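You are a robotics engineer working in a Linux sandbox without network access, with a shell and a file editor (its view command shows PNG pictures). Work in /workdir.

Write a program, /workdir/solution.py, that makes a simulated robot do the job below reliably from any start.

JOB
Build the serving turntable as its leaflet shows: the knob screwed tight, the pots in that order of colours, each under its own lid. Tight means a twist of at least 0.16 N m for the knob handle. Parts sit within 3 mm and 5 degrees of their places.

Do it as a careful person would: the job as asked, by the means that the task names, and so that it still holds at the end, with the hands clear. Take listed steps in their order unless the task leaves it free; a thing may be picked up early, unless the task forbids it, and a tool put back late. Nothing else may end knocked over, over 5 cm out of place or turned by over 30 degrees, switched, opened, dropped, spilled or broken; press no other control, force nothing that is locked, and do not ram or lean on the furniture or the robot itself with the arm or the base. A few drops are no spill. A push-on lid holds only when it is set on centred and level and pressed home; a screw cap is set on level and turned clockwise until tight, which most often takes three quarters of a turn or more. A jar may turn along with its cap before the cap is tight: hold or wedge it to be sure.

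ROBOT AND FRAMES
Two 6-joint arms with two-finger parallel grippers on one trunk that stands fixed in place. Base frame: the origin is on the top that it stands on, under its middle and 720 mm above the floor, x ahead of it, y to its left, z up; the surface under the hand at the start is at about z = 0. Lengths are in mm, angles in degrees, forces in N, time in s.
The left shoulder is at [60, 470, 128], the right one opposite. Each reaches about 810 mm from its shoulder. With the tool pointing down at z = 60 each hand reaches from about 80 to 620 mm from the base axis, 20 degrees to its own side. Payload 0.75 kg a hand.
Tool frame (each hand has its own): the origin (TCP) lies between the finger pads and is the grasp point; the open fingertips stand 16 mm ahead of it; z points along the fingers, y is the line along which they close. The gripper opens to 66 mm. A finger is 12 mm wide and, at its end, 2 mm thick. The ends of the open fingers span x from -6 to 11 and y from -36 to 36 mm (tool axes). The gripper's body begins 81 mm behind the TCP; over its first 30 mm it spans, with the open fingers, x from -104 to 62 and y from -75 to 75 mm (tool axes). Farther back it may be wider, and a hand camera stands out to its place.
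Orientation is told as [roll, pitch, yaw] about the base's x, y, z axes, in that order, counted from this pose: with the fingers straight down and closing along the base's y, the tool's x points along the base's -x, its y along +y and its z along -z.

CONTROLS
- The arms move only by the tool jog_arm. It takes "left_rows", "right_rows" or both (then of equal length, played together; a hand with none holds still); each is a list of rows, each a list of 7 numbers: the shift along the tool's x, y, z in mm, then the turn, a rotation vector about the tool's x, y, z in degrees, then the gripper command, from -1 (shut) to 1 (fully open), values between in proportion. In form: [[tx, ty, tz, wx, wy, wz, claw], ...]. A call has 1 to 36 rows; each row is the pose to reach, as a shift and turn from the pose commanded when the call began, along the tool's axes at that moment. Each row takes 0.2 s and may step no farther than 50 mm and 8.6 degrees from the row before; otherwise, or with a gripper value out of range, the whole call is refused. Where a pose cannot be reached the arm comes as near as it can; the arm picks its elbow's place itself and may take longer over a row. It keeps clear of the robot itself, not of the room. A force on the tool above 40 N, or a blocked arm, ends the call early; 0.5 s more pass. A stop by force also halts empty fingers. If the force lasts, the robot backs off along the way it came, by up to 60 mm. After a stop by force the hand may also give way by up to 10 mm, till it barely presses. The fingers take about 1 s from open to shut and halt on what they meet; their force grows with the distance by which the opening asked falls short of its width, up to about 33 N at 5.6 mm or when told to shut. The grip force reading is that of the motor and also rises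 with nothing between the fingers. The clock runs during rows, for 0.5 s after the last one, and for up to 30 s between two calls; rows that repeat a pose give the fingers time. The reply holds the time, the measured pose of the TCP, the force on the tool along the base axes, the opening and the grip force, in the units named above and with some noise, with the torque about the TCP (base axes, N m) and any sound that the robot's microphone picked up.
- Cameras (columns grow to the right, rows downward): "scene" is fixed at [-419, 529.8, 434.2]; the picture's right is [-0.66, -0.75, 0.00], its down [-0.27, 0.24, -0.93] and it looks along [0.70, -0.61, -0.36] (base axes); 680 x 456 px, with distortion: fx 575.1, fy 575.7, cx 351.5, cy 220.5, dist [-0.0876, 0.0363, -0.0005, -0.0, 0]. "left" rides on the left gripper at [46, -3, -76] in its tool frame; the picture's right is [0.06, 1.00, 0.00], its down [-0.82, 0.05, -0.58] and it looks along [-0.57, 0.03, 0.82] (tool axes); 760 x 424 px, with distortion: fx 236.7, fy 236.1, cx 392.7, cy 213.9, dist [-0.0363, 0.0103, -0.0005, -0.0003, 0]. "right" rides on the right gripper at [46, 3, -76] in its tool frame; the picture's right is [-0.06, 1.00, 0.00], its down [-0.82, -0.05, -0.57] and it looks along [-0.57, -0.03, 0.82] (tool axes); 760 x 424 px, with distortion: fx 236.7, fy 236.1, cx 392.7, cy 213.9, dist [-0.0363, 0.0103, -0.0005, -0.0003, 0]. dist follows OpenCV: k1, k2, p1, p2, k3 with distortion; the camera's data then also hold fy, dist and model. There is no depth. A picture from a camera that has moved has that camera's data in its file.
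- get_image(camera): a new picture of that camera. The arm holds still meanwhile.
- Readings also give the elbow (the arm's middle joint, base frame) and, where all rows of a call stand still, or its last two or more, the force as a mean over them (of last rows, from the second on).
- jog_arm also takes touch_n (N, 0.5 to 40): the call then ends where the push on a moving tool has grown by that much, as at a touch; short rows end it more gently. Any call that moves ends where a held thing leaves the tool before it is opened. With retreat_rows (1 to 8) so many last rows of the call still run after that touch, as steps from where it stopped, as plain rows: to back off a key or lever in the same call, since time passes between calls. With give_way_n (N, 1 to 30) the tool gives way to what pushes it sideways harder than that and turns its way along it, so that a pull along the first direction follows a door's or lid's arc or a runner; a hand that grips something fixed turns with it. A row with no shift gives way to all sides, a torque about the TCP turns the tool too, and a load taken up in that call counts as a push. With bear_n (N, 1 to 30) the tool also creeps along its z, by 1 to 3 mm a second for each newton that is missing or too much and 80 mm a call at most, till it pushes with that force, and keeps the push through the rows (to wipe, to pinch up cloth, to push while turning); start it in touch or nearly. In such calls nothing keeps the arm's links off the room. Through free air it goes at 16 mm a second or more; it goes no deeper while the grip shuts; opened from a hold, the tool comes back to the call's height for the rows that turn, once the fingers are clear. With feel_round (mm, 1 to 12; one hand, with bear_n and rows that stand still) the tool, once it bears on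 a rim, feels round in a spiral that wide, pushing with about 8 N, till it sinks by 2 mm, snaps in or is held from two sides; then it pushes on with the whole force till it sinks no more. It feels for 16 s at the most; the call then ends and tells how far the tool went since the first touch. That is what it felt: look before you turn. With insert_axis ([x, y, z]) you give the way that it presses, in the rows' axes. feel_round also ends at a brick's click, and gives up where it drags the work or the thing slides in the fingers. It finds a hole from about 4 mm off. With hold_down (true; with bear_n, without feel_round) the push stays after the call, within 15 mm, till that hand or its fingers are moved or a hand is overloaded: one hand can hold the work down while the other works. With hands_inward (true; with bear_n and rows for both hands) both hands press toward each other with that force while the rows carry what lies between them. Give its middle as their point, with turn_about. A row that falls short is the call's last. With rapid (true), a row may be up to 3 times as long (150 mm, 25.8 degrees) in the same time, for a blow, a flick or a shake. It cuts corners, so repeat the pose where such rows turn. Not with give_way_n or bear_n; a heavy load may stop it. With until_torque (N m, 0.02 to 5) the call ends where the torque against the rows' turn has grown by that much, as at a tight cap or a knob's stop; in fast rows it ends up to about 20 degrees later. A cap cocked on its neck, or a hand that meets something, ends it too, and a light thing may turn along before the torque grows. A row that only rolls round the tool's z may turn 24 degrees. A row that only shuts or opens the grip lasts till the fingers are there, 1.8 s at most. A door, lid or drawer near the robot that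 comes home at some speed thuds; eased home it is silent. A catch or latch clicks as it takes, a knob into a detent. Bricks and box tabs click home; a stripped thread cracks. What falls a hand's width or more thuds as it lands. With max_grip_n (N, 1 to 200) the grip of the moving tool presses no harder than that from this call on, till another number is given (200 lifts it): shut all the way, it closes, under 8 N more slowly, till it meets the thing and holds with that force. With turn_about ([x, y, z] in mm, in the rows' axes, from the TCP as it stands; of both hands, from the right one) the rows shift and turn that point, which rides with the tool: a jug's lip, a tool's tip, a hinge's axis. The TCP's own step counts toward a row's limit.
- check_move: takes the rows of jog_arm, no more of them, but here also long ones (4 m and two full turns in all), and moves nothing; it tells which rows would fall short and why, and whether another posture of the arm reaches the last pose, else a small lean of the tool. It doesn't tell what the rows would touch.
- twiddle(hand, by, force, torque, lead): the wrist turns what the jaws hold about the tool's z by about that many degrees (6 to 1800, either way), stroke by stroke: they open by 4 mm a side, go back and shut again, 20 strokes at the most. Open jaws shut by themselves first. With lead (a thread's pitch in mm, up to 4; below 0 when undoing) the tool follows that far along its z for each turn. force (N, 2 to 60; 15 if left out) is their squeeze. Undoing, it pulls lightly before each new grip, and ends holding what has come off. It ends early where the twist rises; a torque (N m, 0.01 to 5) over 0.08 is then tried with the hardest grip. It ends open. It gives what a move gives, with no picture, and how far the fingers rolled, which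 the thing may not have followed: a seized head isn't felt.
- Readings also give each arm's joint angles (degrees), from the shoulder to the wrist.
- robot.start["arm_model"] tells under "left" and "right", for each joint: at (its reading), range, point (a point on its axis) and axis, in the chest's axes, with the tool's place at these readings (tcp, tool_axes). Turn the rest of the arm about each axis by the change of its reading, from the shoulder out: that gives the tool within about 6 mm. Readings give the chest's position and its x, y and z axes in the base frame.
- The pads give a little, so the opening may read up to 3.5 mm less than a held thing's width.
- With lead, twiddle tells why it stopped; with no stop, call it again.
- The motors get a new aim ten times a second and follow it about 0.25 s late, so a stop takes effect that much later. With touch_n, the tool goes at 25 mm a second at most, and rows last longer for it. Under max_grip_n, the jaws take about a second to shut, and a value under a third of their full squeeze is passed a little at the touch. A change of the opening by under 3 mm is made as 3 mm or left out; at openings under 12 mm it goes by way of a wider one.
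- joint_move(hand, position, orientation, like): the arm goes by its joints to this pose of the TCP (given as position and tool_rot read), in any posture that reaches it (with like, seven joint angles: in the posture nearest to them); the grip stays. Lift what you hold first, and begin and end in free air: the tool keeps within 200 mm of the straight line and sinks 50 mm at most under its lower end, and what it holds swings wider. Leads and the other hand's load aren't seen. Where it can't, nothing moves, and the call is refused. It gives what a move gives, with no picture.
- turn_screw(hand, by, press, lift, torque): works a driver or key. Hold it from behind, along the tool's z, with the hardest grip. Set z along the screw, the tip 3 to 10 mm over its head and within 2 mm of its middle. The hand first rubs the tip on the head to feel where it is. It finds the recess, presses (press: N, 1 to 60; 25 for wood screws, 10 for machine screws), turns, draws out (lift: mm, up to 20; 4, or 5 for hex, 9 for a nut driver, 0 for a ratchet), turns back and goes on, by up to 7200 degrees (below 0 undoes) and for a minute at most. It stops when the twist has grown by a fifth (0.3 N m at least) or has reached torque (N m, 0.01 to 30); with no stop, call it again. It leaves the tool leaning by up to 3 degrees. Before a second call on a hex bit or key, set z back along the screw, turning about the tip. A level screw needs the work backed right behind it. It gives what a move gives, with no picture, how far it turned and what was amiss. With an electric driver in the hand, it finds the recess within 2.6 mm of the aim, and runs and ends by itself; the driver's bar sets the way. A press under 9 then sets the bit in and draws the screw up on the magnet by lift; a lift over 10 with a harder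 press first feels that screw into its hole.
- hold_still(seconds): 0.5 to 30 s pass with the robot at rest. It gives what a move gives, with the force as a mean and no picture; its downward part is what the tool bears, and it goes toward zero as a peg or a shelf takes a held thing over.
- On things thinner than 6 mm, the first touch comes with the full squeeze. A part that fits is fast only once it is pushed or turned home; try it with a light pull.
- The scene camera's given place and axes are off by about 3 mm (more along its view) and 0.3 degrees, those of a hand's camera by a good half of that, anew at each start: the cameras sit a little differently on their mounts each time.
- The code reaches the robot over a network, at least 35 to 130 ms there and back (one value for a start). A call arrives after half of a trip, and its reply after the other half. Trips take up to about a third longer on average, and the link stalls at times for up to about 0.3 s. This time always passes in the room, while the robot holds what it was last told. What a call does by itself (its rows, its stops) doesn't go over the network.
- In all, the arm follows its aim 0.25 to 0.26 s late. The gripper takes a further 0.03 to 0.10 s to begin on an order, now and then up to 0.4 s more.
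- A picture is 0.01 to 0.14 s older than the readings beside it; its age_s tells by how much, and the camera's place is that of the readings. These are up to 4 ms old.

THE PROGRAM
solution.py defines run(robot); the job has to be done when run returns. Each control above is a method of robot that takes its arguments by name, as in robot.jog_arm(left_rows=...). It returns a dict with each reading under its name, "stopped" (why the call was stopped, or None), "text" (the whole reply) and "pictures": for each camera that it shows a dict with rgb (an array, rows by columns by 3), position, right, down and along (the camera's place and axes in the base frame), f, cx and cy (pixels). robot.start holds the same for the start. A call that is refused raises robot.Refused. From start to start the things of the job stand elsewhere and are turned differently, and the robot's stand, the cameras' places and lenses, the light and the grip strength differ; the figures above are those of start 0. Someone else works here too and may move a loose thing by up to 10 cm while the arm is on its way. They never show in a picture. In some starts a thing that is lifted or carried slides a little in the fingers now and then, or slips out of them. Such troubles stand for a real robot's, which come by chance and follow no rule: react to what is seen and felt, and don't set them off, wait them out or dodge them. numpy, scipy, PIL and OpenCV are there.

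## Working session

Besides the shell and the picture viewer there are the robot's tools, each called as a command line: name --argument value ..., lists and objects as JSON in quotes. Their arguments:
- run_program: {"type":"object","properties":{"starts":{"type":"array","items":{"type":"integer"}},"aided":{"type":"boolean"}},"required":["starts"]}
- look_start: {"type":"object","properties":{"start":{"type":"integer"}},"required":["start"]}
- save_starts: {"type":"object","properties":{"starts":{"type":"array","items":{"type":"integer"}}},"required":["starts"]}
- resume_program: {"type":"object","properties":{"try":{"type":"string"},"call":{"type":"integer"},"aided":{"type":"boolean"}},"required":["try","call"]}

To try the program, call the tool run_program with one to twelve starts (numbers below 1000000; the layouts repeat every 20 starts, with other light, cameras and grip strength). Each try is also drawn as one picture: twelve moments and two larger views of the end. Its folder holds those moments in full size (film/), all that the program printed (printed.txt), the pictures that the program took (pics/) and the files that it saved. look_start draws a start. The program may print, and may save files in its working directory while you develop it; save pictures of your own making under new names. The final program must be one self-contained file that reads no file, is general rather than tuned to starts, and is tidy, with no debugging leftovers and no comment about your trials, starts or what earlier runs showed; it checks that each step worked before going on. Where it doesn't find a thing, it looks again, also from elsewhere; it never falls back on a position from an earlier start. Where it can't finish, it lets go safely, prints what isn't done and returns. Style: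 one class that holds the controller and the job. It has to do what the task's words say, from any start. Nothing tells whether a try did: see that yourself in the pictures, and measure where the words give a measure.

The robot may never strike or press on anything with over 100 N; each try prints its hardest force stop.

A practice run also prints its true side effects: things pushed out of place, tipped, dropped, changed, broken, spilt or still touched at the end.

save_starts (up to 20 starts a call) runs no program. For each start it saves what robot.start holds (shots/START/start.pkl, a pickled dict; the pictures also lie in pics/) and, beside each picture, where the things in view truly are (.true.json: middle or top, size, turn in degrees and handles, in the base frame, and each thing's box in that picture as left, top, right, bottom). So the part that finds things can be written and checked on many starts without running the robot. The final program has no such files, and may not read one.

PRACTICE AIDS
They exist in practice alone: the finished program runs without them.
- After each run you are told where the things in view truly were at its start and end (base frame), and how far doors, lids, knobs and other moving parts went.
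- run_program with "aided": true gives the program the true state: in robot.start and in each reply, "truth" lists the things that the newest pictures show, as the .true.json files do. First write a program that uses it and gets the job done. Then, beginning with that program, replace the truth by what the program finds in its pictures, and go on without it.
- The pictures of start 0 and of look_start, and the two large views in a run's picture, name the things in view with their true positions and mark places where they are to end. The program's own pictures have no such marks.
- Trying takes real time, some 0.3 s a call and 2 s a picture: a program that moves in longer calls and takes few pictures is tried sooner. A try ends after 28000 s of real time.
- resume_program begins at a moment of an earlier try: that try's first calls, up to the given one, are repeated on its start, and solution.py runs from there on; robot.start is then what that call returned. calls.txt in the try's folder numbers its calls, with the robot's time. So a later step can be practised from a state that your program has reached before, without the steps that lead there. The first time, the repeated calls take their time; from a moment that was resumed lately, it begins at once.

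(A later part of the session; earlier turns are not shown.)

View /workdir/view/m_left_0.jpg

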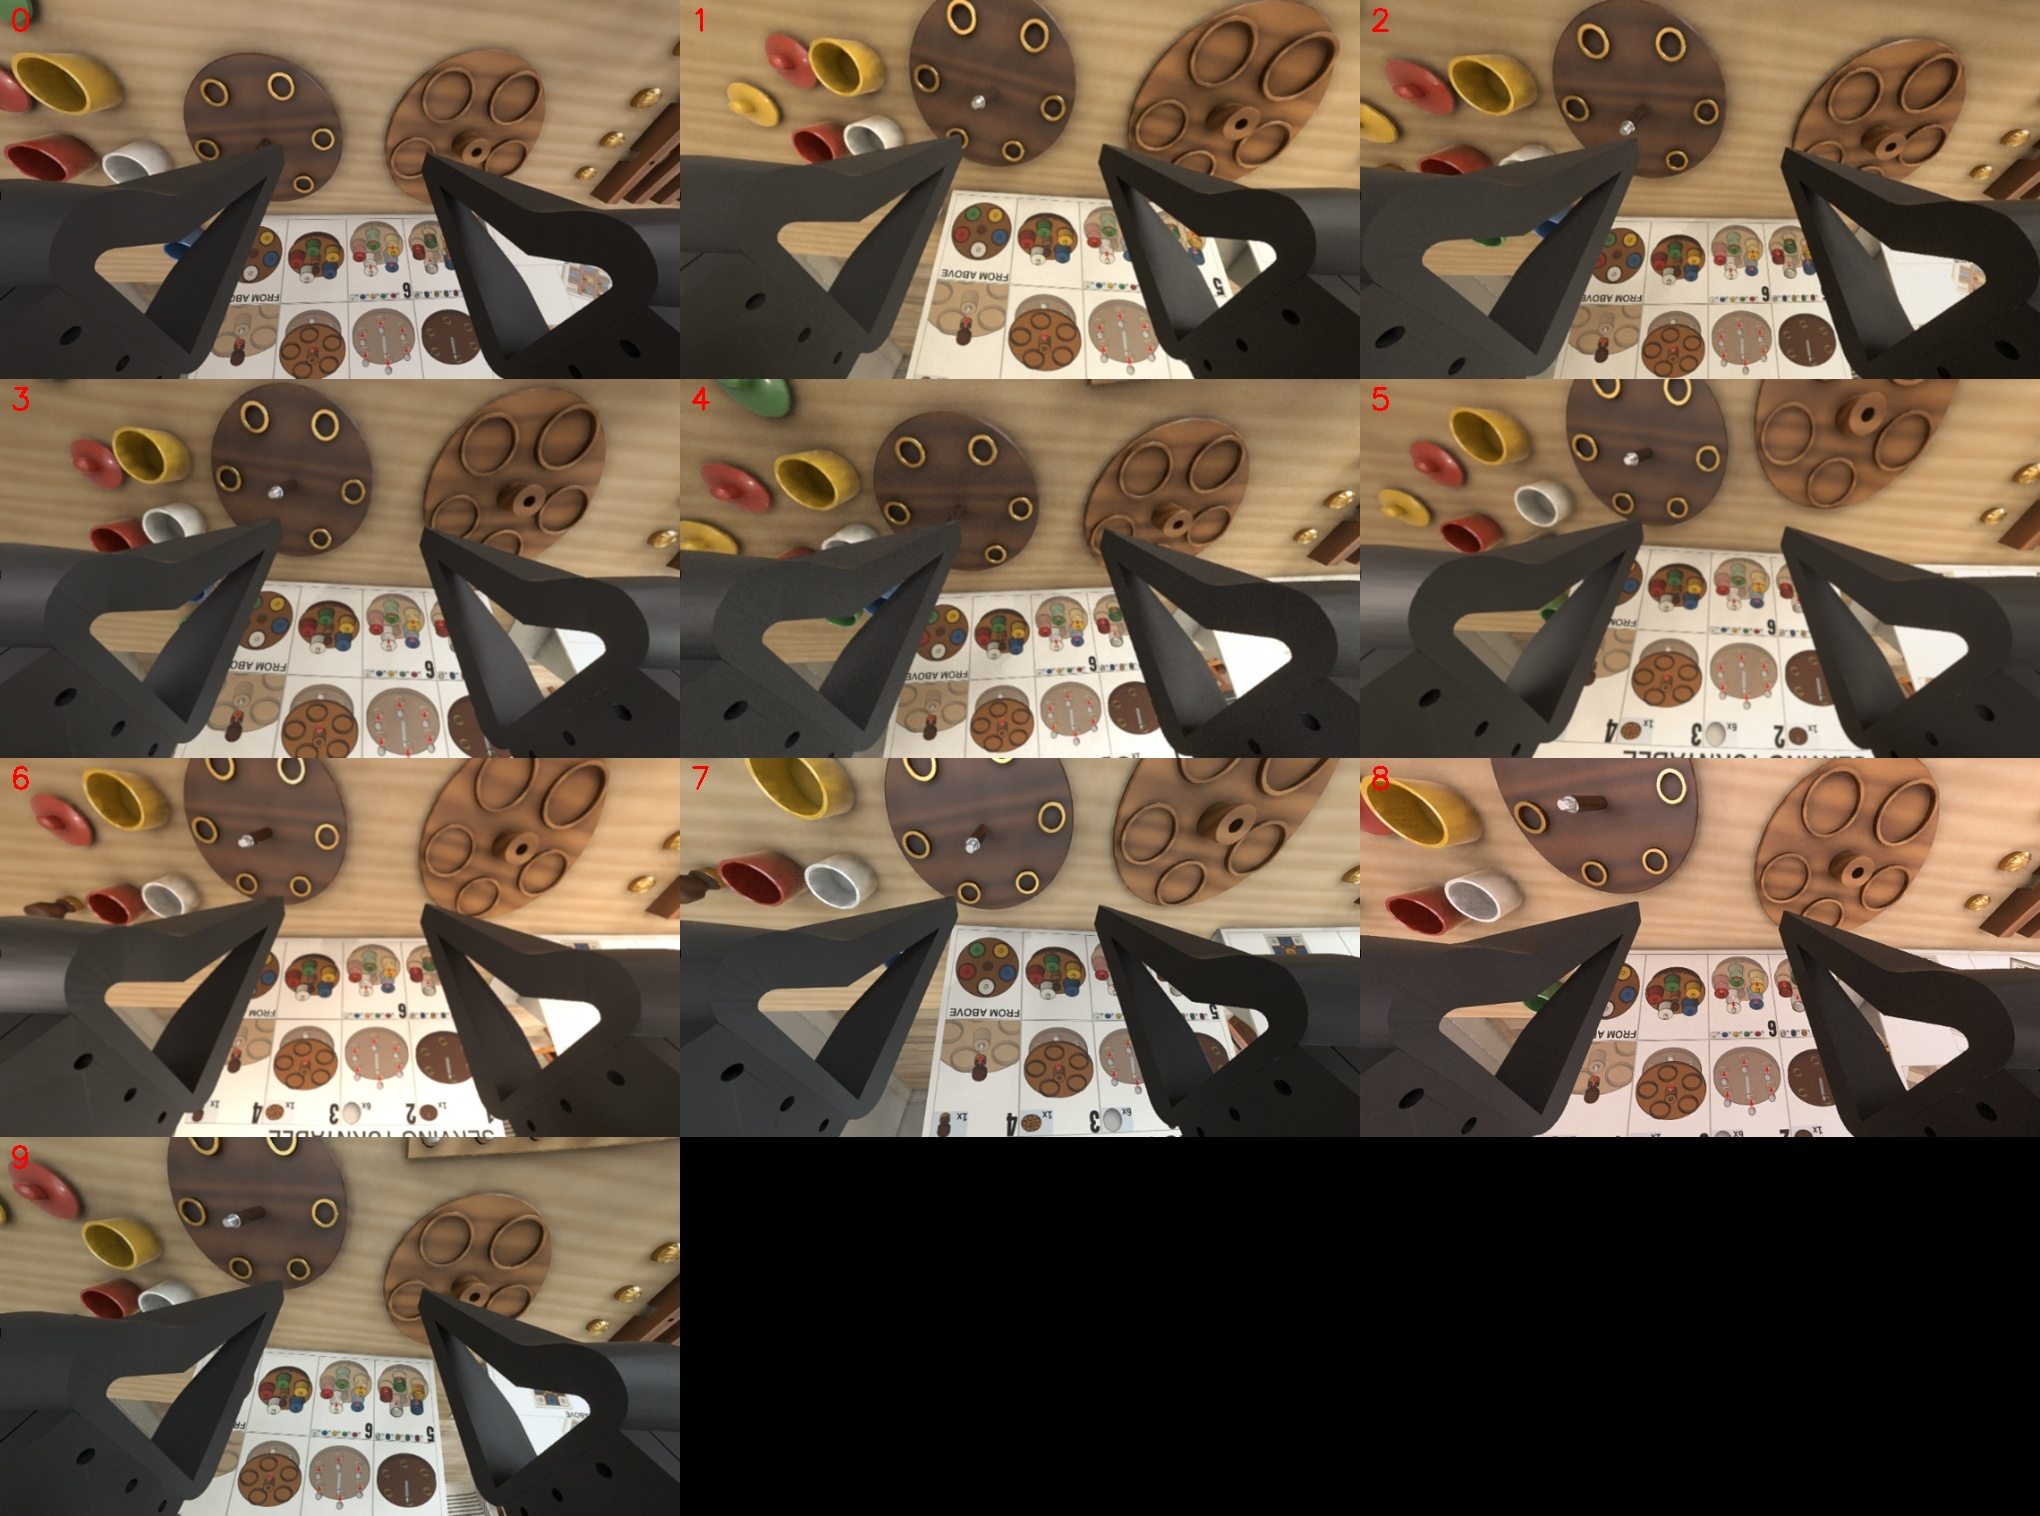

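```bash
cd /workdir; cat > solution.py <<'E'
import numpy as np, pickle, time, os, sys
from scipy.spatial.transform import Rotation as Rot
R0=np.diag([-1.,1,-1])
def rot(rpy): return Rot.from_euler('xyz',rpy,degrees=True).as_matrix()@R0
def run(robot):
    print(os.getcwd(), os.listdir('.'), [a for a in dir(robot) if not a.startswith('_')])
    st={'r':robot.start}
    log=[]
    def rec(tag,r):
        d={k:v for k,v in r.items() if k!='pictures'}
        d['tag']=tag
        log.append(d)
    def move(h,p,rpy,claw=1):
        r=st['r']; P=np.array(r[h+'_position']); R=rot(r[h+'_tool_rot'])
        d=R.T@(np.array(p)-P); w=Rot.from_matrix(R.T@rot(rpy)).as_rotvec(degrees=True)
        n=int(max(1,np.ceil(np.linalg.norm(d)/35),np.ceil(np.linalg.norm(w)/7)))
        rows=[list(d*(i+1)/n)+list(w*(i+1)/n)+[claw] for i in range(n)]
        t=time.time()
        r=robot.jog_arm(**{h+'_rows':rows}); st['r']=r
        print(h,p,rpy,'->',r[h+'_position'],r[h+'_tool_rot'],r[h+'_contact_force'],r['stopped'],r['clock'],type(r['pictures']),list(r['pictures'].keys()),round(time.time()-t,2))
        rec('move',r)
        return r
    def pic(c):
        t=time.time()
        r=robot.get_image(camera=c); st['r']=r
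        p=r['pictures'][c]; a=p['rgb']
        print('pic',c,r['clock'],round(time.time()-t,2))
        rec('pic',r); log[-1]['pic']={k:v for k,v in p.items()}; log[-1]['cam']=c
    r=move('left',[330,60,260],[0,0,0]); print(r['text']); print({k:v for k,v in r.items() if k not in('text','pictures')})
    pic('left')
    move('left',[400,20,220],[0,-15,0],-1); pic('left')
    move('left',[440,-20,150],[0,-15,0],-1); pic('left')
    move('left',[440,120,150],[0,-15,0],-1); pic('left')
    move('left',[330,180,200],[0,0,0]); 
    move('left',[330,180,110],[0,0,0]); pic('left')
    move('left',[350,186,70],[0,0,0]); pic('left')
    move('left',[300,186,200],[0,30,0]); pic('left')
    move('left',[155,200,200],[0,0,0]); pic('left')
    move('left',[153,228,70],[0,0,0]); pic('left')
    move('left',[250,300,250],[0,0,0]); pic('left')
    move('right',[300,-330,300],[0,30,0]); pic('right')
    move('right',[330,-89,230],[0,0,0]); pic('right')
    move('right',[356,-89,130],[0,0,0]); pic('right')
    move('right',[270,-89,80],[0,0,0]); pic('right')
    move('right',[295,-285,200],[0,0,0]); 
    move('right',[295,-285,90],[0,0,0]); pic('right')
    move('right',[296,-471,150],[0,0,0]); 
    move('right',[296,-471,70],[0,0,0]); pic('right')
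    move('right',[340,-500,70],[0,-25,0]); pic('right')
    move('right',[340,-400,250],[0,0,0]); pic('right'); pic('scene')
    pickle.dump(log,open('log.pkl','wb'))
E
```

```text
(no output)
```

run_program --starts '[0]' --aided true

```text
start 0: the program crashed; ended at 2 s after 2 calls; force stops 0; side effects: none; picture: runs/003_start0/film.png
truly, at the start (base frame, mm): turntable base middle [356.0, -89.0, 50.0], turned -83.0 degrees; steel ball middle [147.0, 332.0, 21.0], turned -87.0 degrees; steel ball middle [150.0, 280.0, 21.0], turned -87.0 degrees; steel ball middle [153.0, 228.0, 21.0], turned -87.0 degrees; steel ball middle [156.0, 176.0, 21.0], turned -87.0 degrees; steel ball middle [159.0, 124.0, 21.0], turned -87.0 degrees; steel ball middle [162.0, 72.0, 21.0], turned -87.0 degrees; platter middle [352.0, 186.0, 22.0], turned -89.0 degrees; relish pot middle [395.0, -267.0, 21.0], turned -108.0 degrees; pot lid middle [119.0, -331.0, 16.0], turned -123.0 degrees; relish pot middle [551.0, -261.0, 21.0], turned -115.0 degrees; pot lid middle [147.0, -180.0, 16.0], turned -119.0 degrees; relish pot middle [295.0, -285.0, 21.0], turned -97.0 degrees; pot lid middle [296.0, -471.0, 16.0], turned -117.0 degrees; relish pot middle [522.0, -397.0, 21.0], turned -111.0 degrees; pot lid middle [217.0, -317.0, 16.0], turned -87.0 degrees
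truly, at the end (base frame, mm): turntable base middle [356.0, -89.0, 50.0], turned -83.0 degrees; steel ball middle [147.0, 332.0, 21.0], turned -87.0 degrees; steel ball middle [150.0, 280.0, 21.0], turned -87.0 degrees; steel ball middle [153.0, 228.0, 21.0], turned -87.0 degrees; steel ball middle [156.0, 176.0, 21.0], turned -87.0 degrees; steel ball middle [159.0, 124.0, 21.0], turned -87.0 degrees; steel ball middle [162.0, 72.0, 21.0], turned -87.0 degrees; platter middle [352.0, 186.0, 22.0], turned -89.0 degrees; relish pot middle [395.0, -267.0, 21.0], turned -108.0 degrees; pot lid middle [119.0, -331.0, 16.0], turned -123.0 degrees; relish pot middle [551.0, -261.0, 21.0], turned -115.0 degrees; pot lid middle [147.0, -180.0, 16.0], turned -119.0 degrees; relish pot middle [295.0, -285.0, 21.0], turned -97.0 degrees; pot lid middle [296.0, -471.0, 16.0], turned -117.0 degrees; relish pot middle [522.0, -397.0, 21.0], turned -111.0 degrees; pot lid middle [217.0, -317.0, 16.0], turned -87.0 degrees
: 'steel ball', 'centre': [147.0, 332.0, 21.0], 'size': [20.0, 20.0, 20.0], 'yaw': -87.0, 'tilt': 0, 'foot_top_z': [11.0, 31.0]}, {'name': 'steel ball', 'centre': [150.0, 280.0, 21.0], 'size': [20.0, 20.0, 20.0], 'yaw': -87.0, 'tilt': 0, 'foot_top_z': [11.0, 31.0]}, {'name': 'steel ball', 'centre': [153.0, 228.0, 21.0], 'size': [20.0, 20.0, 20.0], 'yaw': -87.0, 'tilt': 0, 'foot_top_z': [11.0, 31.0]}, {'name': 'steel ball', 'centre': [156.0, 176.0, 21.0], 'size': [20.0, 20.0, 20.0], 'yaw': -87.0, 'tilt': 0, 'foot_top_z': [11.0, 31.0]}, {'name': 'steel ball', 'centre': [159.0, 124.0, 21.0], 'size': [20.0, 20.0, 20.0], 'yaw': -87.0, 'tilt': 0, 'foot_top_z': [11.0, 31.0]}, {'name': 'steel ball', 'centre': [162.0, 72.0, 21.0], 'size': [20.0, 20.0, 20.0], 'yaw': -87.0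, 'tilt': 0, 'foot_top_z': [11.0, 31.0]}, {'name': 'platter', 'centre': [352.0, 186.0, 22.0], 'size': [227.0, 229.0, 44.0], 'yaw': -89.0, 'tilt': 0, 'foot_top_z': [0.0, 44.0]}, {'name': 'relish pot', 'centre': [395.0, -267.0, 21.0], 'size': [56.0, 56.0, 42.0], 'yaw': -108.0, 'tilt': 0, 'foot_top_z': [0.0, 42.0]}, {'name': 'pot lid', 'centre': [119.0, -331.0, 16.0], 'size': [56.0, 56.0, 31.0], 'yaw': -123.0, 'tilt': 0, 'foot_top_z': [0.0, 31.0]}, {'name': 'relish pot', 'centre': [551.0, -261.0, 21.0], 'size': [56.0, 56.0, 42.0], 'yaw': -115.0, 'tilt': 0, 'foot_top_z': [0.0, 42.0]}, {'name': 'pot lid', 'centre': [147.0, -180.0, 16.0], 'size': [56.0, 56.0, 31.0], 'yaw': -119.0, 'tilt': 0, 'foot_top_z': [0.0, 31.0]}, {'name': 'relish pot', 'centre': [295.0, -285.0, 21.0], 'size': [56.0, 56.0, 42.0], 'yaw': -97.0, 'tilt': 0, 'foot_top_z': [0.0, 42.0]}, {'name': 'pot lid', 'centre': [296.0, -471.0, 16.0], 'size': [56.0, 56.0, 31.0], 'yaw': -117.0, 'tilt': 0, 'foot_top_z': [0.0, 31.0]}, {'name': 'relish pot', 'centre': [522.0, -397.0, 21.0], 'size': [56.0, 56.0, 42.0], 'yaw': -111.0, 'tilt': 0, 'foot_top_z': [0.0, 42.0]}, {'name': 'pot lid', 'centre': [217.0, -317.0, 16.0], 'size': [56.0, 56.0, 31.0], 'yaw': -87.0, 'tilt': 0, 'foot_top_z': [0.0, 31.0]}]}
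Traceback (most recent call last):
  File "solution.py", line 30, in run
    pic('left')
    ~~~^^^^^^^^
  File "solution.py", line 27, in pic
    print('pic',c,r['clock'],round(time.time()-t,2))
                  ~^^^^^^^^^
KeyError: 'clock'
```

```bash
cd /workdir; head -c 2500 runs/003_start0/printed.txt; python3 - <<'E'
s=open('solution.py').read()
s=s.replace("r=robot.get_image(camera=c); st['r']=r","r=robot.get_image(camera=c)")
s=s.replace("print('pic',c,r['clock'],round(time.time()-t,2))","print('pic',c,list(r.keys()),round(time.time()-t,2))")
s=s.replace("; print(r['text']); print({k:v for k,v in r.items() if k not in('text','pictures')})","")
s=s.replace("log[-1]['cam']=c","log[-1]['cam']=c; log[-1]['read']={k:v for k,v in st['r'].items() if k!='pictures'}")
open('solution.py','w').write(s)
E
```

```text
/workdir/runs/003_start0 ['.link', 'solution.py', 'printed.txt', 'pics'] ['Refused', 'start']
left [330, 60, 260] [0, 0, 0] -> [331.8, 54.8, 247.7] [1.2, 0.9, 0.1] [8.0, -12.8, 6.5] None 1.4 <class 'dict'> [] 0.84
clock: 1.4
left_position: [331.8, 54.8, 247.7]
left_tool_rot: [1.2, 0.9, 0.1]
left_contact_force: [8.0, -12.8, 6.5]
left_ft_torque: [0.14, 0.04, 0.03]
left_grip_width: 66.1
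left_finger_force: 0.1
left_joint angles: [56.8, 35.3, 0.0, 33.4, 0.1, 112.8, 56.8]
left_elbow: [182.1, 284.0, 337.9]
right_position: [370.4, -345.1, 291.8]
right_tool_rot: [-0.4, 0.5, 0.0]
right_contact_force: [1.5, 0.8, 2.2]
right_ft_torque: [-0.04, 0.17, -0.02]
right_grip_width: 66.1
right_finger_force: 0.1
right_joint angles: [22.0, -3.2, 0.0, 81.5, -0.2, 102.3, 21.9]
right_elbow: [99.9, -453.8, 431.1]
left joints allow a turn about the tool's z of: [230.0, -110.0]
chest position: [0.1, 0.1, 128.1]
chest axes: [[1.0, 0.0, 0.0], [0.0, 1.0, 0.0], [0.0, 0.0, 1.0]]
{'stopped': None, 'clock': 1.4, 'left_position': [331.8, 54.8, 247.7], 'left_tool_rot': [1.2, 0.9, 0.1], 'left_contact_force': [8.0, -12.8, 6.5], 'left_ft_torque': [0.14, 0.04, 0.03], 'left_grip_width': 66.1, 'left_finger_force': 0.1, 'left_joint angles': [56.8, 35.3, 0.0, 33.4, 0.1, 112.8, 56.8], 'left_elbow': [182.1, 284.0, 337.9], 'right_position': [370.4, -345.1, 291.8], 'right_tool_rot': [-0.4, 0.5, 0.0], 'right_contact_force': [1.5, 0.8, 2.2], 'right_ft_torque': [-0.04, 0.17, -0.02], 'right_grip_width': 66.1, 'right_finger_force': 0.1, 'right_joint angles': [22.0, -3.2, 0.0, 81.5, -0.2, 102.3, 21.9], 'right_elbow': [99.9, -453.8, 431.1], "left joints allow a turn about the tool's z of": [230.0, -110.0], 'chest position': [0.1, 0.1, 128.1], 'chest axes': [[1.0, 0.0, 0.0], [0.0, 1.0, 0.0], [0.0, 0.0, 1.0]], 'truth': [{'name': 'turntable base', 'centre': [356.0, -89.0, 50.0], 'size': [200.0, 200.0, 99.0], 'yaw': -83.0, 'tilt': 0, 'foot_top_z': [0.0, 99.0]}, {'name': 'steel ball', 'centre': [147.0, 332.0, 21.0], 'size': [20.0, 20.0, 20.0], 'yaw': -87.0, 'tilt': 0, 'foot_top_z': [11.0, 31.0]}, {'name': 'steel ball', 'centre': [150.0, 280.0, 21.0], 'size': [20.0, 20.0, 20.0], 'yaw': -87.0, 'tilt': 0, 'foot_top_z':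 [11.0, 31.0]}, {'name': 'steel ball', 'centre': [153.0, 228.0, 21.0], 'size': [20.0, 20.0, 20.0], 'yaw': -87.0, 'tilt': 0, 'foot_top_z': [11.0, 31.0]}, {'name': 'steel ball', 'centre': [156.0, 176.0, 21.0], 'size': [20.0, 20.0, 20.0], 'yaw': -87.0, 'tilt': 0, 'foot_top_z': [11.0, 31.0]}, {'name': 'steel ba
```

run_program --starts '[0]' --aided true

```text
start 0: the program ran to its end; ended at 34 s after 40 calls; force stops 0; side effects: none; picture: runs/004_start0/film.png
truly, at the start (base frame, mm): turntable base middle [356.0, -89.0, 50.0], turned -83.0 degrees; steel ball middle [147.0, 332.0, 21.0], turned -87.0 degrees; steel ball middle [150.0, 280.0, 21.0], turned -87.0 degrees; steel ball middle [153.0, 228.0, 21.0], turned -87.0 degrees; steel ball middle [156.0, 176.0, 21.0], turned -87.0 degrees; steel ball middle [159.0, 124.0, 21.0], turned -87.0 degrees; steel ball middle [162.0, 72.0, 21.0], turned -87.0 degrees; platter middle [352.0, 186.0, 22.0], turned -89.0 degrees; relish pot middle [395.0, -267.0, 21.0], turned -108.0 degrees; pot lid middle [119.0, -331.0, 16.0], turned -123.0 degrees; relish pot middle [551.0, -261.0, 21.0], turned -115.0 degrees; pot lid middle [147.0, -180.0, 16.0], turned -119.0 degrees; relish pot middle [295.0, -285.0, 21.0], turned -97.0 degrees; pot lid middle [296.0, -471.0, 16.0], turned -117.0 degrees; relish pot middle [522.0, -397.0, 21.0], turned -111.0 degrees; pot lid middle [217.0, -317.0, 16.0], turned -87.0 degrees
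truly, at the end (base frame, mm): turntable base middle [356.0, -89.0, 50.0], turned -83.0 degrees; steel ball middle [147.0, 332.0, 21.0], turned -87.0 degrees; steel ball middle [150.0, 280.0, 21.0], turned -87.0 degrees; steel ball middle [153.0, 228.0, 21.0], turned -87.0 degrees; steel ball middle [156.0, 176.0, 21.0], turned -87.0 degrees; steel ball middle [159.0, 124.0, 21.0], turned -87.0 degrees; steel ball middle [162.0, 72.0, 21.0], turned -87.0 degrees; platter middle [352.0, 186.0, 22.0], turned -89.0 degrees; relish pot middle [395.0, -267.0, 21.0], turned -108.0 degrees; pot lid middle [119.0, -331.0, 16.0], turned -123.0 degrees; relish pot middle [551.0, -261.0, 21.0], turned -115.0 degrees; pot lid middle [147.0, -180.0, 16.0], turned -119.0 degrees; relish pot middle [295.0, -285.0, 21.0], turned -97.0 degrees; pot lid middle [296.0, -471.0, 16.0], turned -117.0 degrees; relish pot middle [522.0, -397.0, 21.0], turned -111.0 degrees; pot lid middle [217.0, -317.0, 16.0], turned -87.0 degrees
-2.2] None 11.2 <class 'dict'> [] 0.93
pic left ['stopped', 'text', 'taken', 'truth', 'pictures'] 0.67
left [155, 200, 200] [0, 0, 0] -> [158.3, 194.6, 194.8] [1.0, 1.1, 0.7] [2.9, -5.3, 1.9] None 12.9 <class 'dict'> [] 0.89
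pic left ['stopped', 'text', 'taken', 'truth', 'pictures'] 0.55
left [153, 228, 70] [0, 0, 0] -> [154.1, 225.9, 80.7] [-1.3, -0.8, -0.3] [0.0, -0.2, 2.9] None 14.4 <class 'dict'> [] 0.73
pic left ['stopped', 'text', 'taken', 'truth', 'pictures'] 0.51
left [250, 300, 250] [0, 0, 0] -> [248.1, 301.4, 241.3] [0.6, 0.6, -0.1] [-1.5, 1.7, -3.6] None 16.3 <class 'dict'> [] 0.91
pic left ['stopped', 'text', 'taken', 'truth', 'pictures'] 0.65
right [300, -330, 300] [0, 30, 0] -> [302.6, -331.6, 302.5] [0.4, 27.7, -0.2] [1.7, 0.6, 1.5] None 18.0 <class 'dict'> [] 0.79
pic right ['stopped', 'text', 'taken', 'truth', 'pictures'] 0.58
right [330, -89, 230] [0, 0, 0] -> [325.2, -92.7, 224.0] [-0.9, 1.8, 0.4] [-5.3, -6.3, -3.4] None 20.4 <class 'dict'> [] 1.17
pic right ['stopped', 'text', 'taken', 'truth', 'pictures'] 0.53
right [356, -89, 130] [0, 0, 0] -> [357.4, -81.3, 136.7] [0.6, -0.8, 0.0] [0.2, 1.8, 2.6] None 21.7 <class 'dict'> [] 0.61
pic right ['stopped', 'text', 'taken', 'truth', 'pictures'] 0.64
right [270, -89, 80] [0, 0, 0] -> [272.2, -92.5, 63.7] [-1.6, 0.6, 0.1] [5.1, 7.2, 0.0] None 23.0 <class 'dict'> [] 0.66
pic right ['stopped', 'text', 'taken', 'truth', 'pictures'] 0.47
right [295, -285, 200] [0, 0, 0] -> [293.3, -283.5, 201.1] [1.1, -0.5, 0.2] [5.3, 3.8, 2.2] None 25.1 <class 'dict'> [] 1.11
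right [295, -285, 90] [0, 0, 0] -> [292.5, -287.8, 98.5] [1.1, -0.4, -0.3] [1.2, 0.5, 2.8] None 26.5 <class 'dict'> [] 0.76
pic right ['stopped', 'text', 'taken', 'truth', 'pictures'] 0.58
right [296, -471, 150] [0, 0, 0] -> [293.0, -467.7, 141.0] [0.0, 1.6, 0.1] [0.5, 0.4, -4.3] None 28.4 <class 'dict'> [] 0.93
right [296, -471, 70] [0, 0, 0] -> [302.5, -473.4, 81.6] [-0.1, -1.5, 0.0] [0.9, 0.5, 2.4] None 29.6 <class 'dict'> [] 0.83
pic right ['stopped', 'text', 'taken', 'truth', 'pictures'] 0.5
right [340, -500, 70] [0, -25, 0] -> [337.5, -497.7, 62.6] [0.1, -23.7, -0.1] [5.3, 0.5, 0.3] None 31.2 <class 'dict'> [] 0.79
pic right ['stopped', 'text', 'taken', 'truth', 'pictures'] 0.56
right [340, -400, 250] [0, 0, 0] -> [334.6, -404.7, 249.5] [-0.4, -1.3, -0.3] [-4.2, -2.1, -3.2] None 33.4 <class 'dict'> [] 1.09
pic right ['stopped', 'text', 'taken', 'truth', 'pictures'] 0.53
pic scene ['stopped', 'text', 'taken', 'truth', 'pictures'] 0.53
```

```bash
cd /workdir; ls runs/004_start0 runs/004_start0/pics | tr '\n' ' '; head -5 runs/004_start0/calls.txt | cut -c1-200; grep -v '^pic' runs/004_start0/printed.txt | head -12; cat > dev/mont.py <<'E'
import cv2,numpy as np,sys
def mont(files,out,cols=2,scale=1.0,labels=None):
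    ims=[cv2.imread(f) if isinstance(f,str) else f for f in files]
    ims=[cv2.resize(i,None,fx=scale,fy=scale,interpolation=cv2.INTER_AREA if scale<1 else cv2.INTER_CUBIC) for i in ims]
    h=max(i.shape[0] for i in ims); w=max(i.shape[1] for i in ims)
    o=[]
    for k,(f,i) in enumerate(zip(files,ims)):
        i=cv2.copyMakeBorder(i,0,h-i.shape[0],0,w-i.shape[1],0)
        t=labels[k] if labels else (f.split('/')[-1][:-4] if isinstance(f,str) else str(k))
        cv2.putText(i,t,(5,h-8),0,0.55,(0,255,255),1,cv2.LINE_AA); o.append(i)
    while len(o)%cols: o.append(np.zeros((h,w,3),np.uint8))
    cv2.imwrite(out,np.vstack([np.hstack(o[r:r+cols]) for r in range(0,len(o),cols)]),[cv2.IMWRITE_JPEG_QUALITY,92])
if __name__=='__main__':
    mont(sys.argv[4:],sys.argv[1],int(sys.argv[2]),float(sys.argv[3]))
E
python3 dev/mont.py view/a.jpg 2 1 $(ls runs/004_start0/pics/*left.png | tail -10); python3 dev/mont.py view/b.jpg 2 1 $(ls runs/004_start0/pics/*right.png | tail -8)
```

```text
runs/004_start0: calls.txt film film.png log.pkl pics printed.txt solution.py  runs/004_start0/pics: 000_left.json 000_left.png 000_right.json 000_right.png 000_scene.json 000_scene.png 002_left.json 002_left.png 004_left.json 004_left.png 006_left.json 006_left.png 009_left.json 009_left.png 012_left.json 012_left.png 014_left.json 014_left.png 017_left.json 017_left.png 019_left.json 019_left.png 021_left.json 021_left.png 024_left.json 024_left.png 026_right.json 026_right.png 028_right.json 028_right.png 031_right.json 031_right.png 033_right.json 033_right.png 036_right.json 036_right.png 040_right.json 040_right.png 042_right.json 042_right.png 044_right.json 044_right.png 046_scene.json 046_scene.png 1 1.3 s jog_arm
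2 1.4 s get_image
3 2.7 s jog_arm
4 2.8 s get_image
5 3.8 s jog_arm
/workdir/runs/004_start0 ['.link', 'solution.py', 'printed.txt', 'pics'] ['Refused', 'start']
left [330, 60, 260] [0, 0, 0] -> [332.0, 53.6, 246.8] [1.1, 0.9, 0.0] [6.5, -10.5, 4.1] None 1.3 <class 'dict'> [] 0.77
left [400, 20, 220] [0, -15, 0] -> [398.5, 27.8, 236.4] [-1.4, -15.3, 0.6] [-1.2, 0.1, -0.1] None 2.7 <class 'dict'> [] 0.71
left [440, -20, 150] [0, -15, 0] -> [407.1, 15.9, 217.3] [-1.7, -15.6, 0.6] [-2.9, 4.5, -1.6] None 3.8 <class 'dict'> [] 0.57
left [440, 120, 150] [0, -15, 0] -> [444.2, 116.0, 136.5] [1.2, -14.1, -0.4] [6.9, -7.8, 0.7] None 5.5 <class 'dict'> [] 0.92
left [330, 180, 200] [0, 0, 0] -> [330.6, 180.7, 200.3] [-0.3, -0.6, 0.0] [4.8, -5.9, 1.7] None 7.2 <class 'dict'> [] 0.87
left [330, 180, 110] [0, 0, 0] -> [328.8, 183.3, 126.6] [-1.4, -1.1, 0.0] [-0.2, -0.7, 3.1] None 8.4 <class 'dict'> [] 0.63
left [350, 186, 70] [0, 0, 0] -> [348.3, 183.8, 69.2] [0.2, 0.1, 0.0] [1.8, -1.5, 3.2] None 9.5 <class 'dict'> [] 0.52
left [300, 186, 200] [0, 30, 0] -> [299.1, 189.3, 195.9] [0.3, 29.7, -0.3] [-6.5, 4.6, -2.2] None 11.2 <class 'dict'> [] 0.93
left [155, 200, 200] [0, 0, 0] -> [158.3, 194.6, 194.8] [1.0, 1.1, 0.7] [2.9, -5.3, 1.9] None 12.9 <class 'dict'> [] 0.89
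left [153, 228, 70] [0, 0, 0] -> [154.1, 225.9, 80.7] [-1.3, -0.8, -0.3] [0.0, -0.2, 2.9] None 14.4 <class 'dict'> [] 0.73
left [250, 300, 250] [0, 0, 0] -> [248.1, 301.4, 241.3] [0.6, 0.6, -0.1] [-1.5, 1.7, -3.6] None 16.3 <class 'dict'> [] 0.91
```

View /workdir/view/a.jpg

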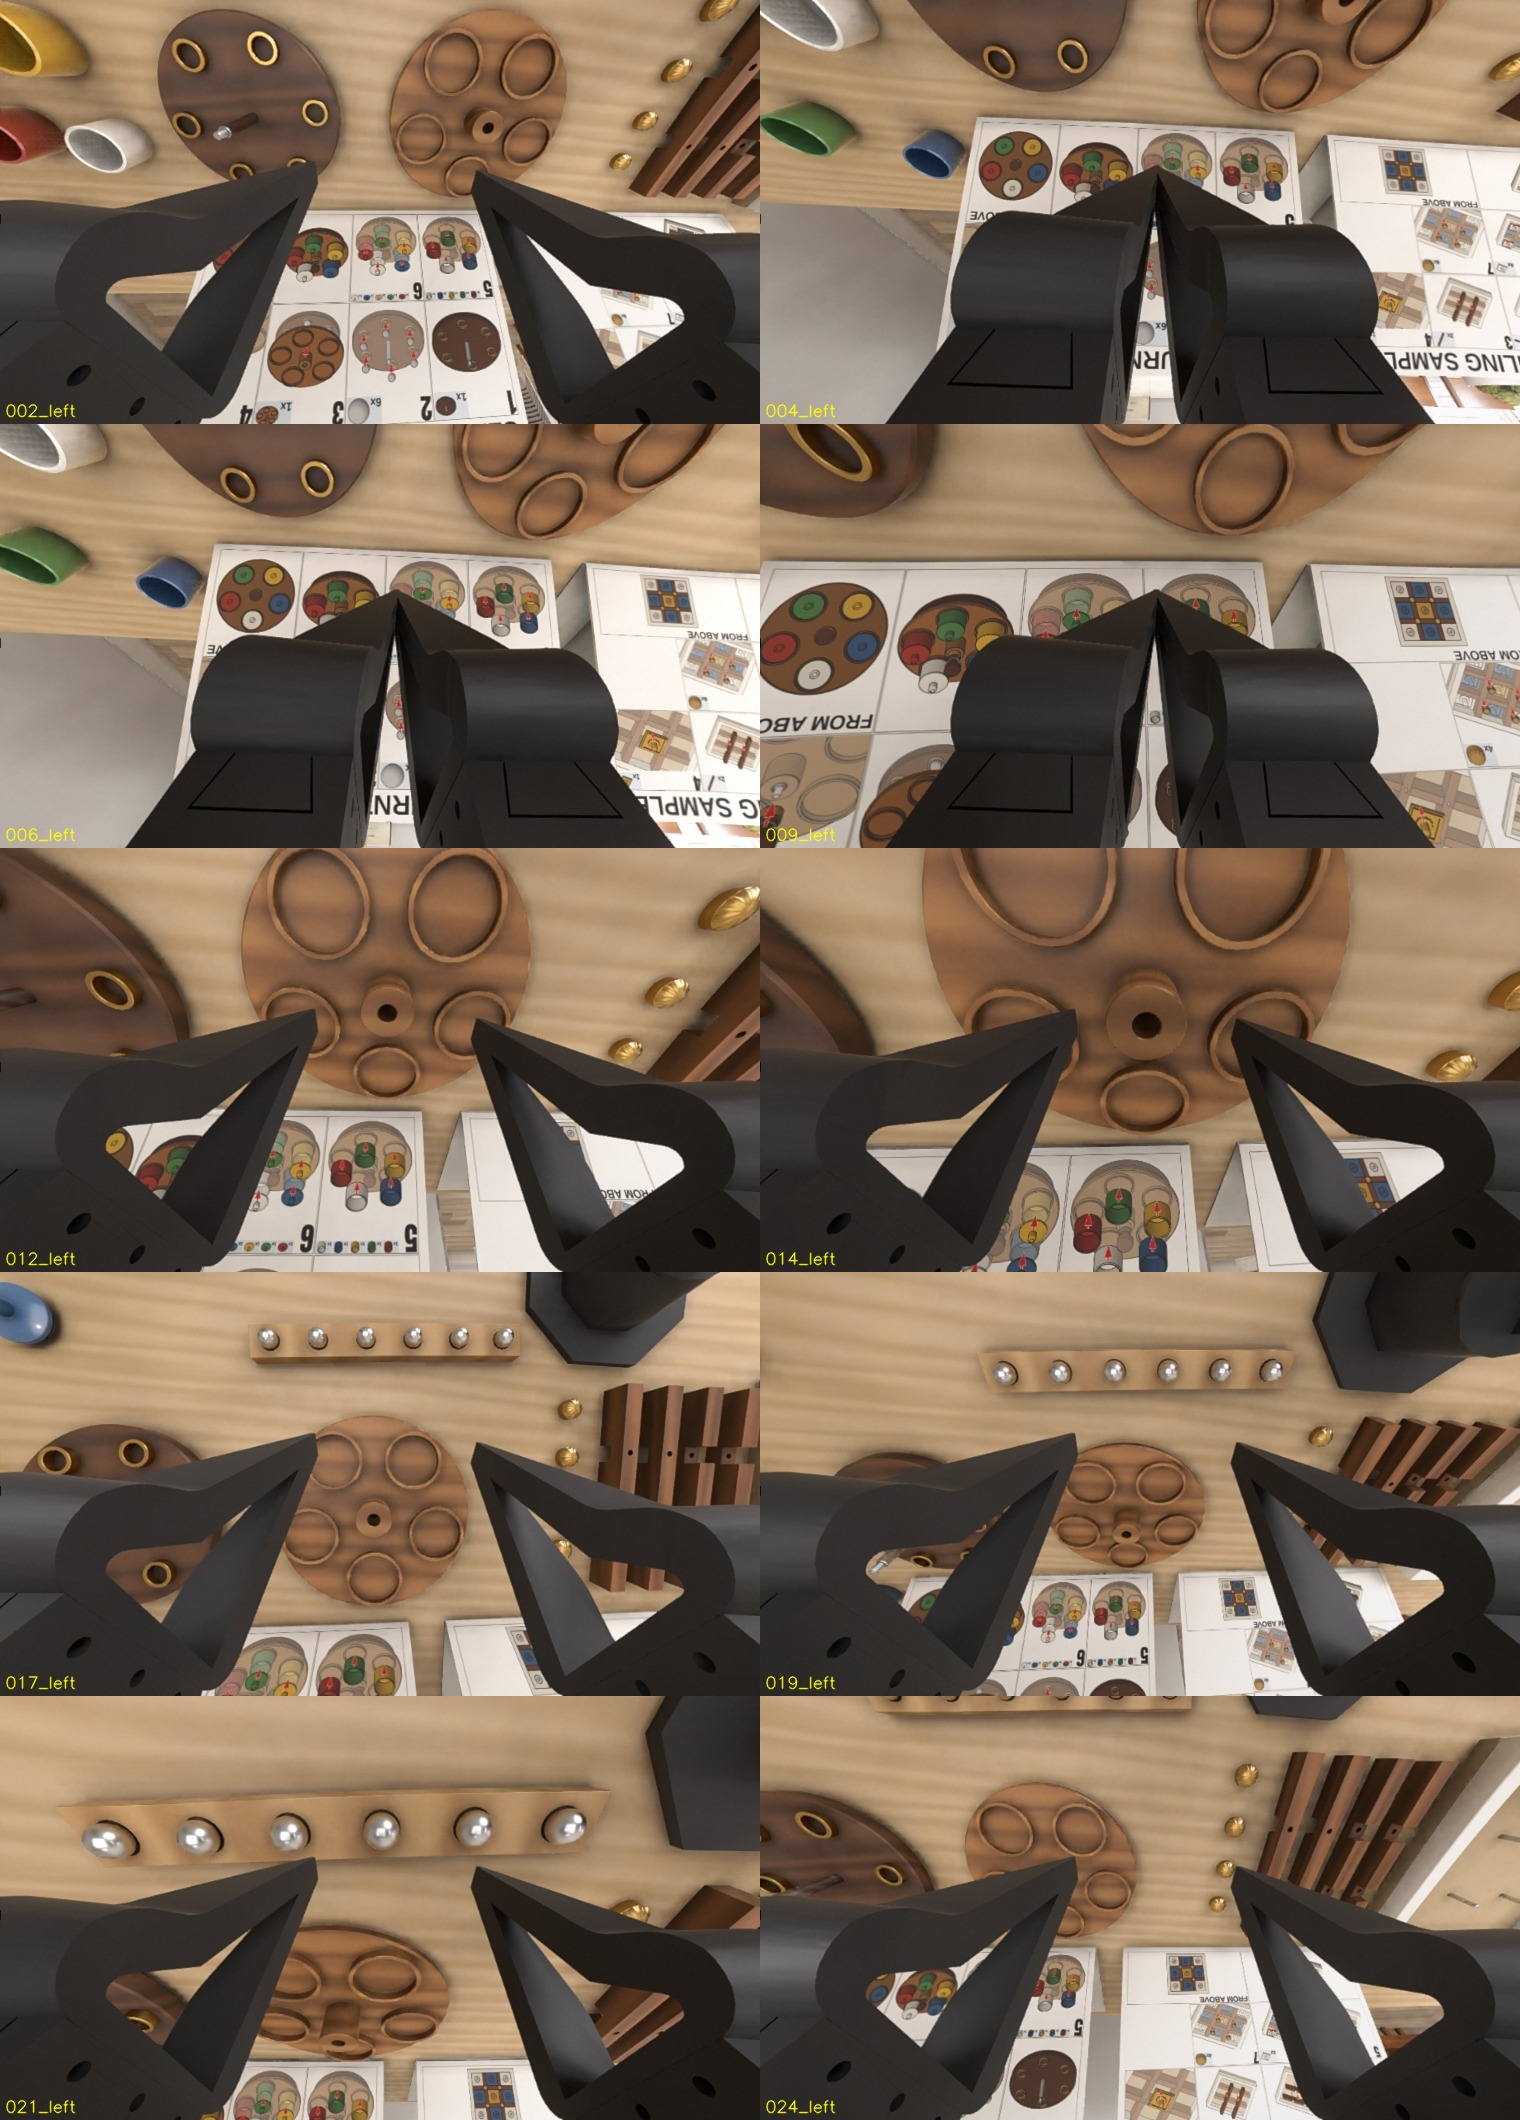

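View /workdir/view/b.jpg

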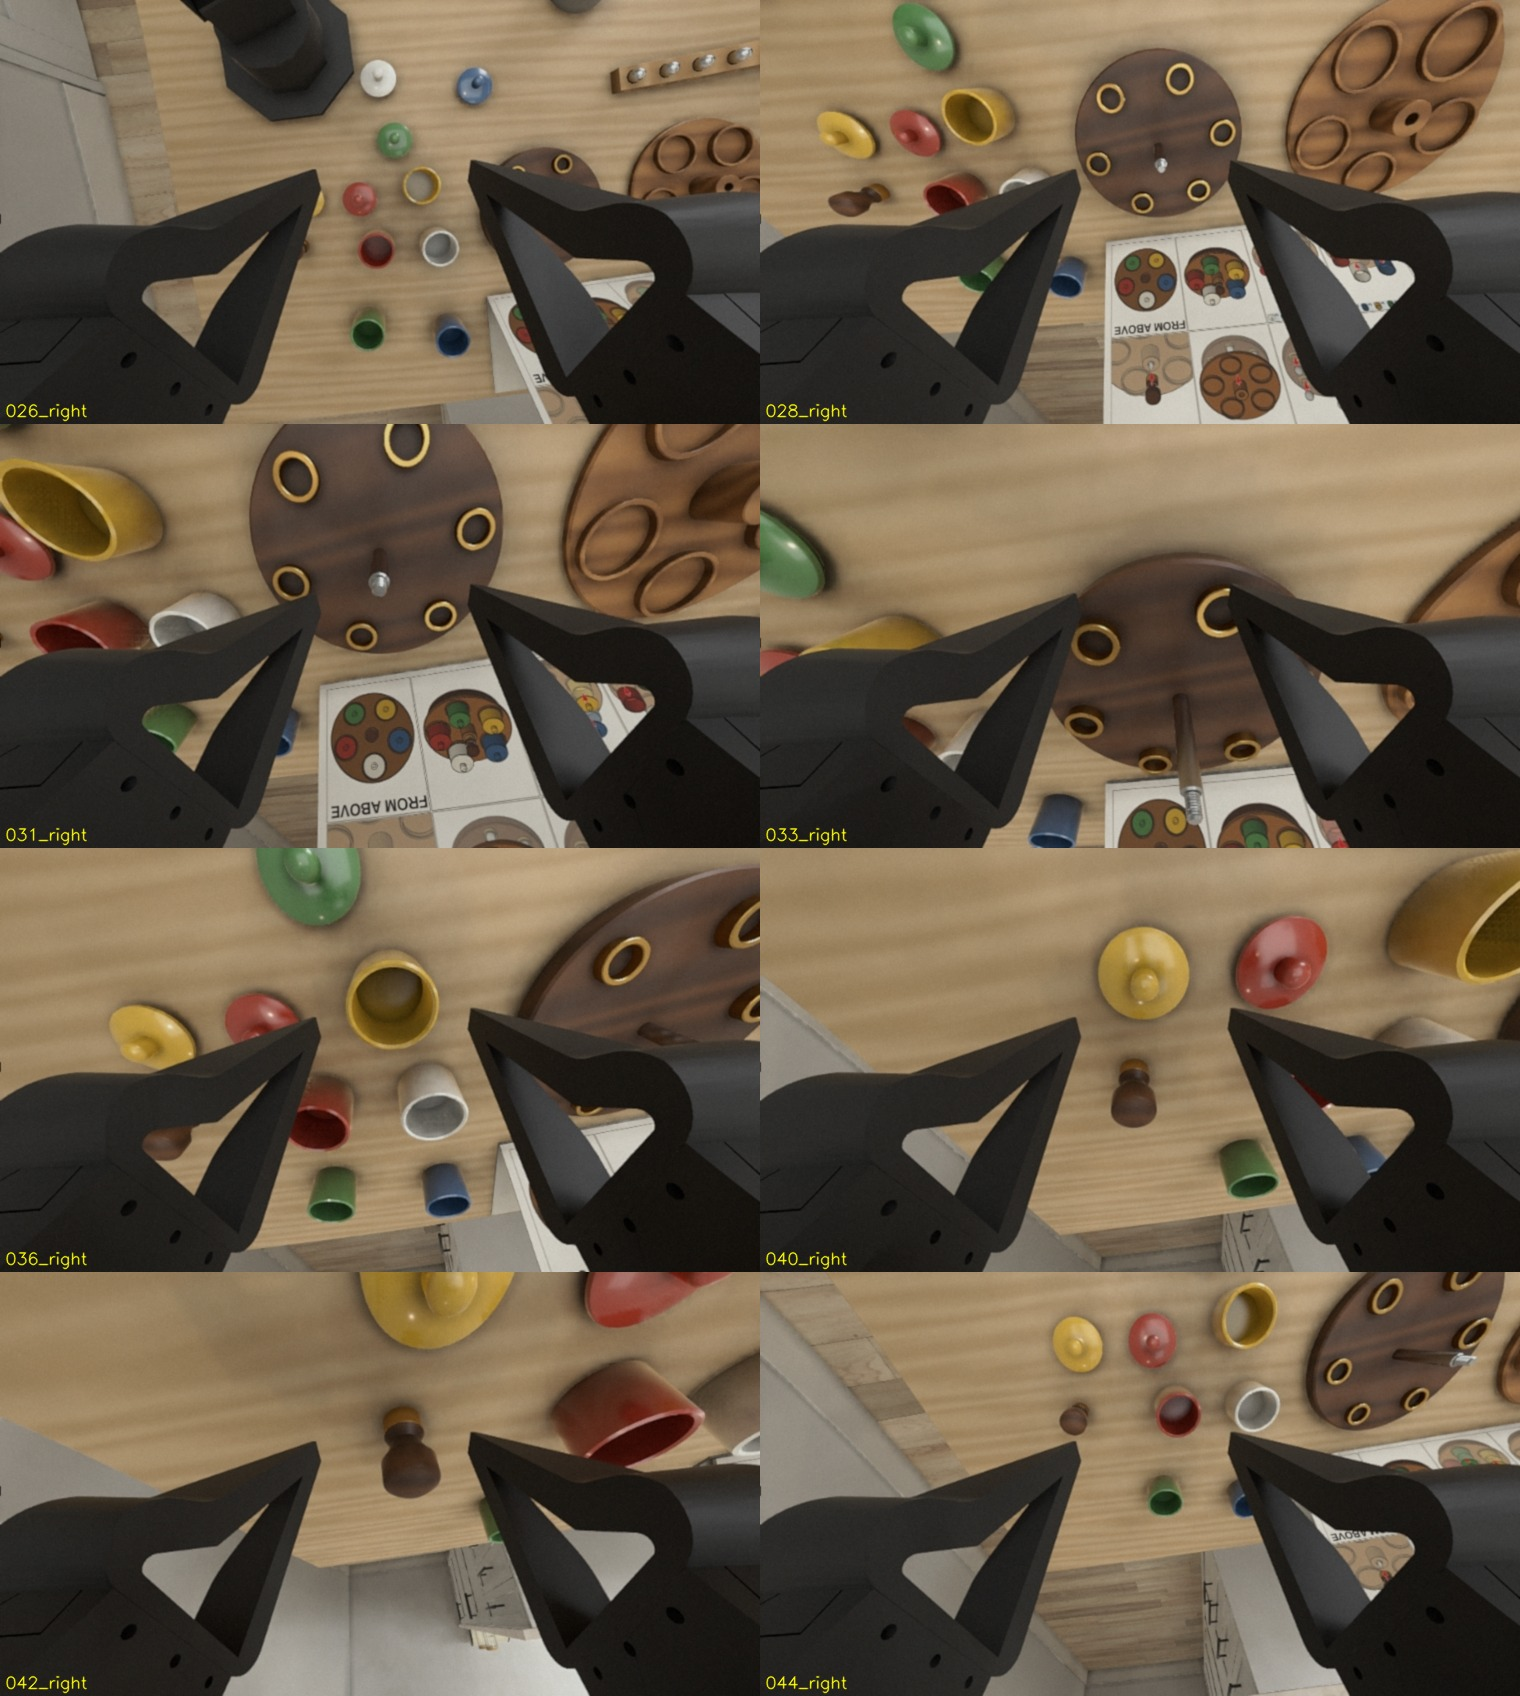

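```bash
cd /workdir; python3 - <<'E'
import cv2,numpy as np,sys
sys.path.insert(0,'dev')
from mont import mont
def crop(f,x0,y0,x1,y1,s,flip=False):
    i=cv2.imread(f)[y0:y1,x0:x1]
    if flip: i=i[::-1,::-1]
    return cv2.resize(i,None,fx=s,fy=s,interpolation=cv2.INTER_CUBIC)
P='runs/004_start0/pics/'
mont([crop('shots/8/pics/000_scene.png',0,70,240,320,2.6),crop('shots/11/pics/000_scene.png',110,0,360,200,2.6),crop(P+'002_left.png',190,200,540,424,2.0,True),crop(P+'033_right.png',340,150,530,410,2.5,True),crop(P+'042_right.png',330,0,530,240,2.7,True),crop('shots/12/pics/000_scene.png',220,200,530,420,2.2)],'view/a.jpg',3)
E
```

```text
(no output)
```

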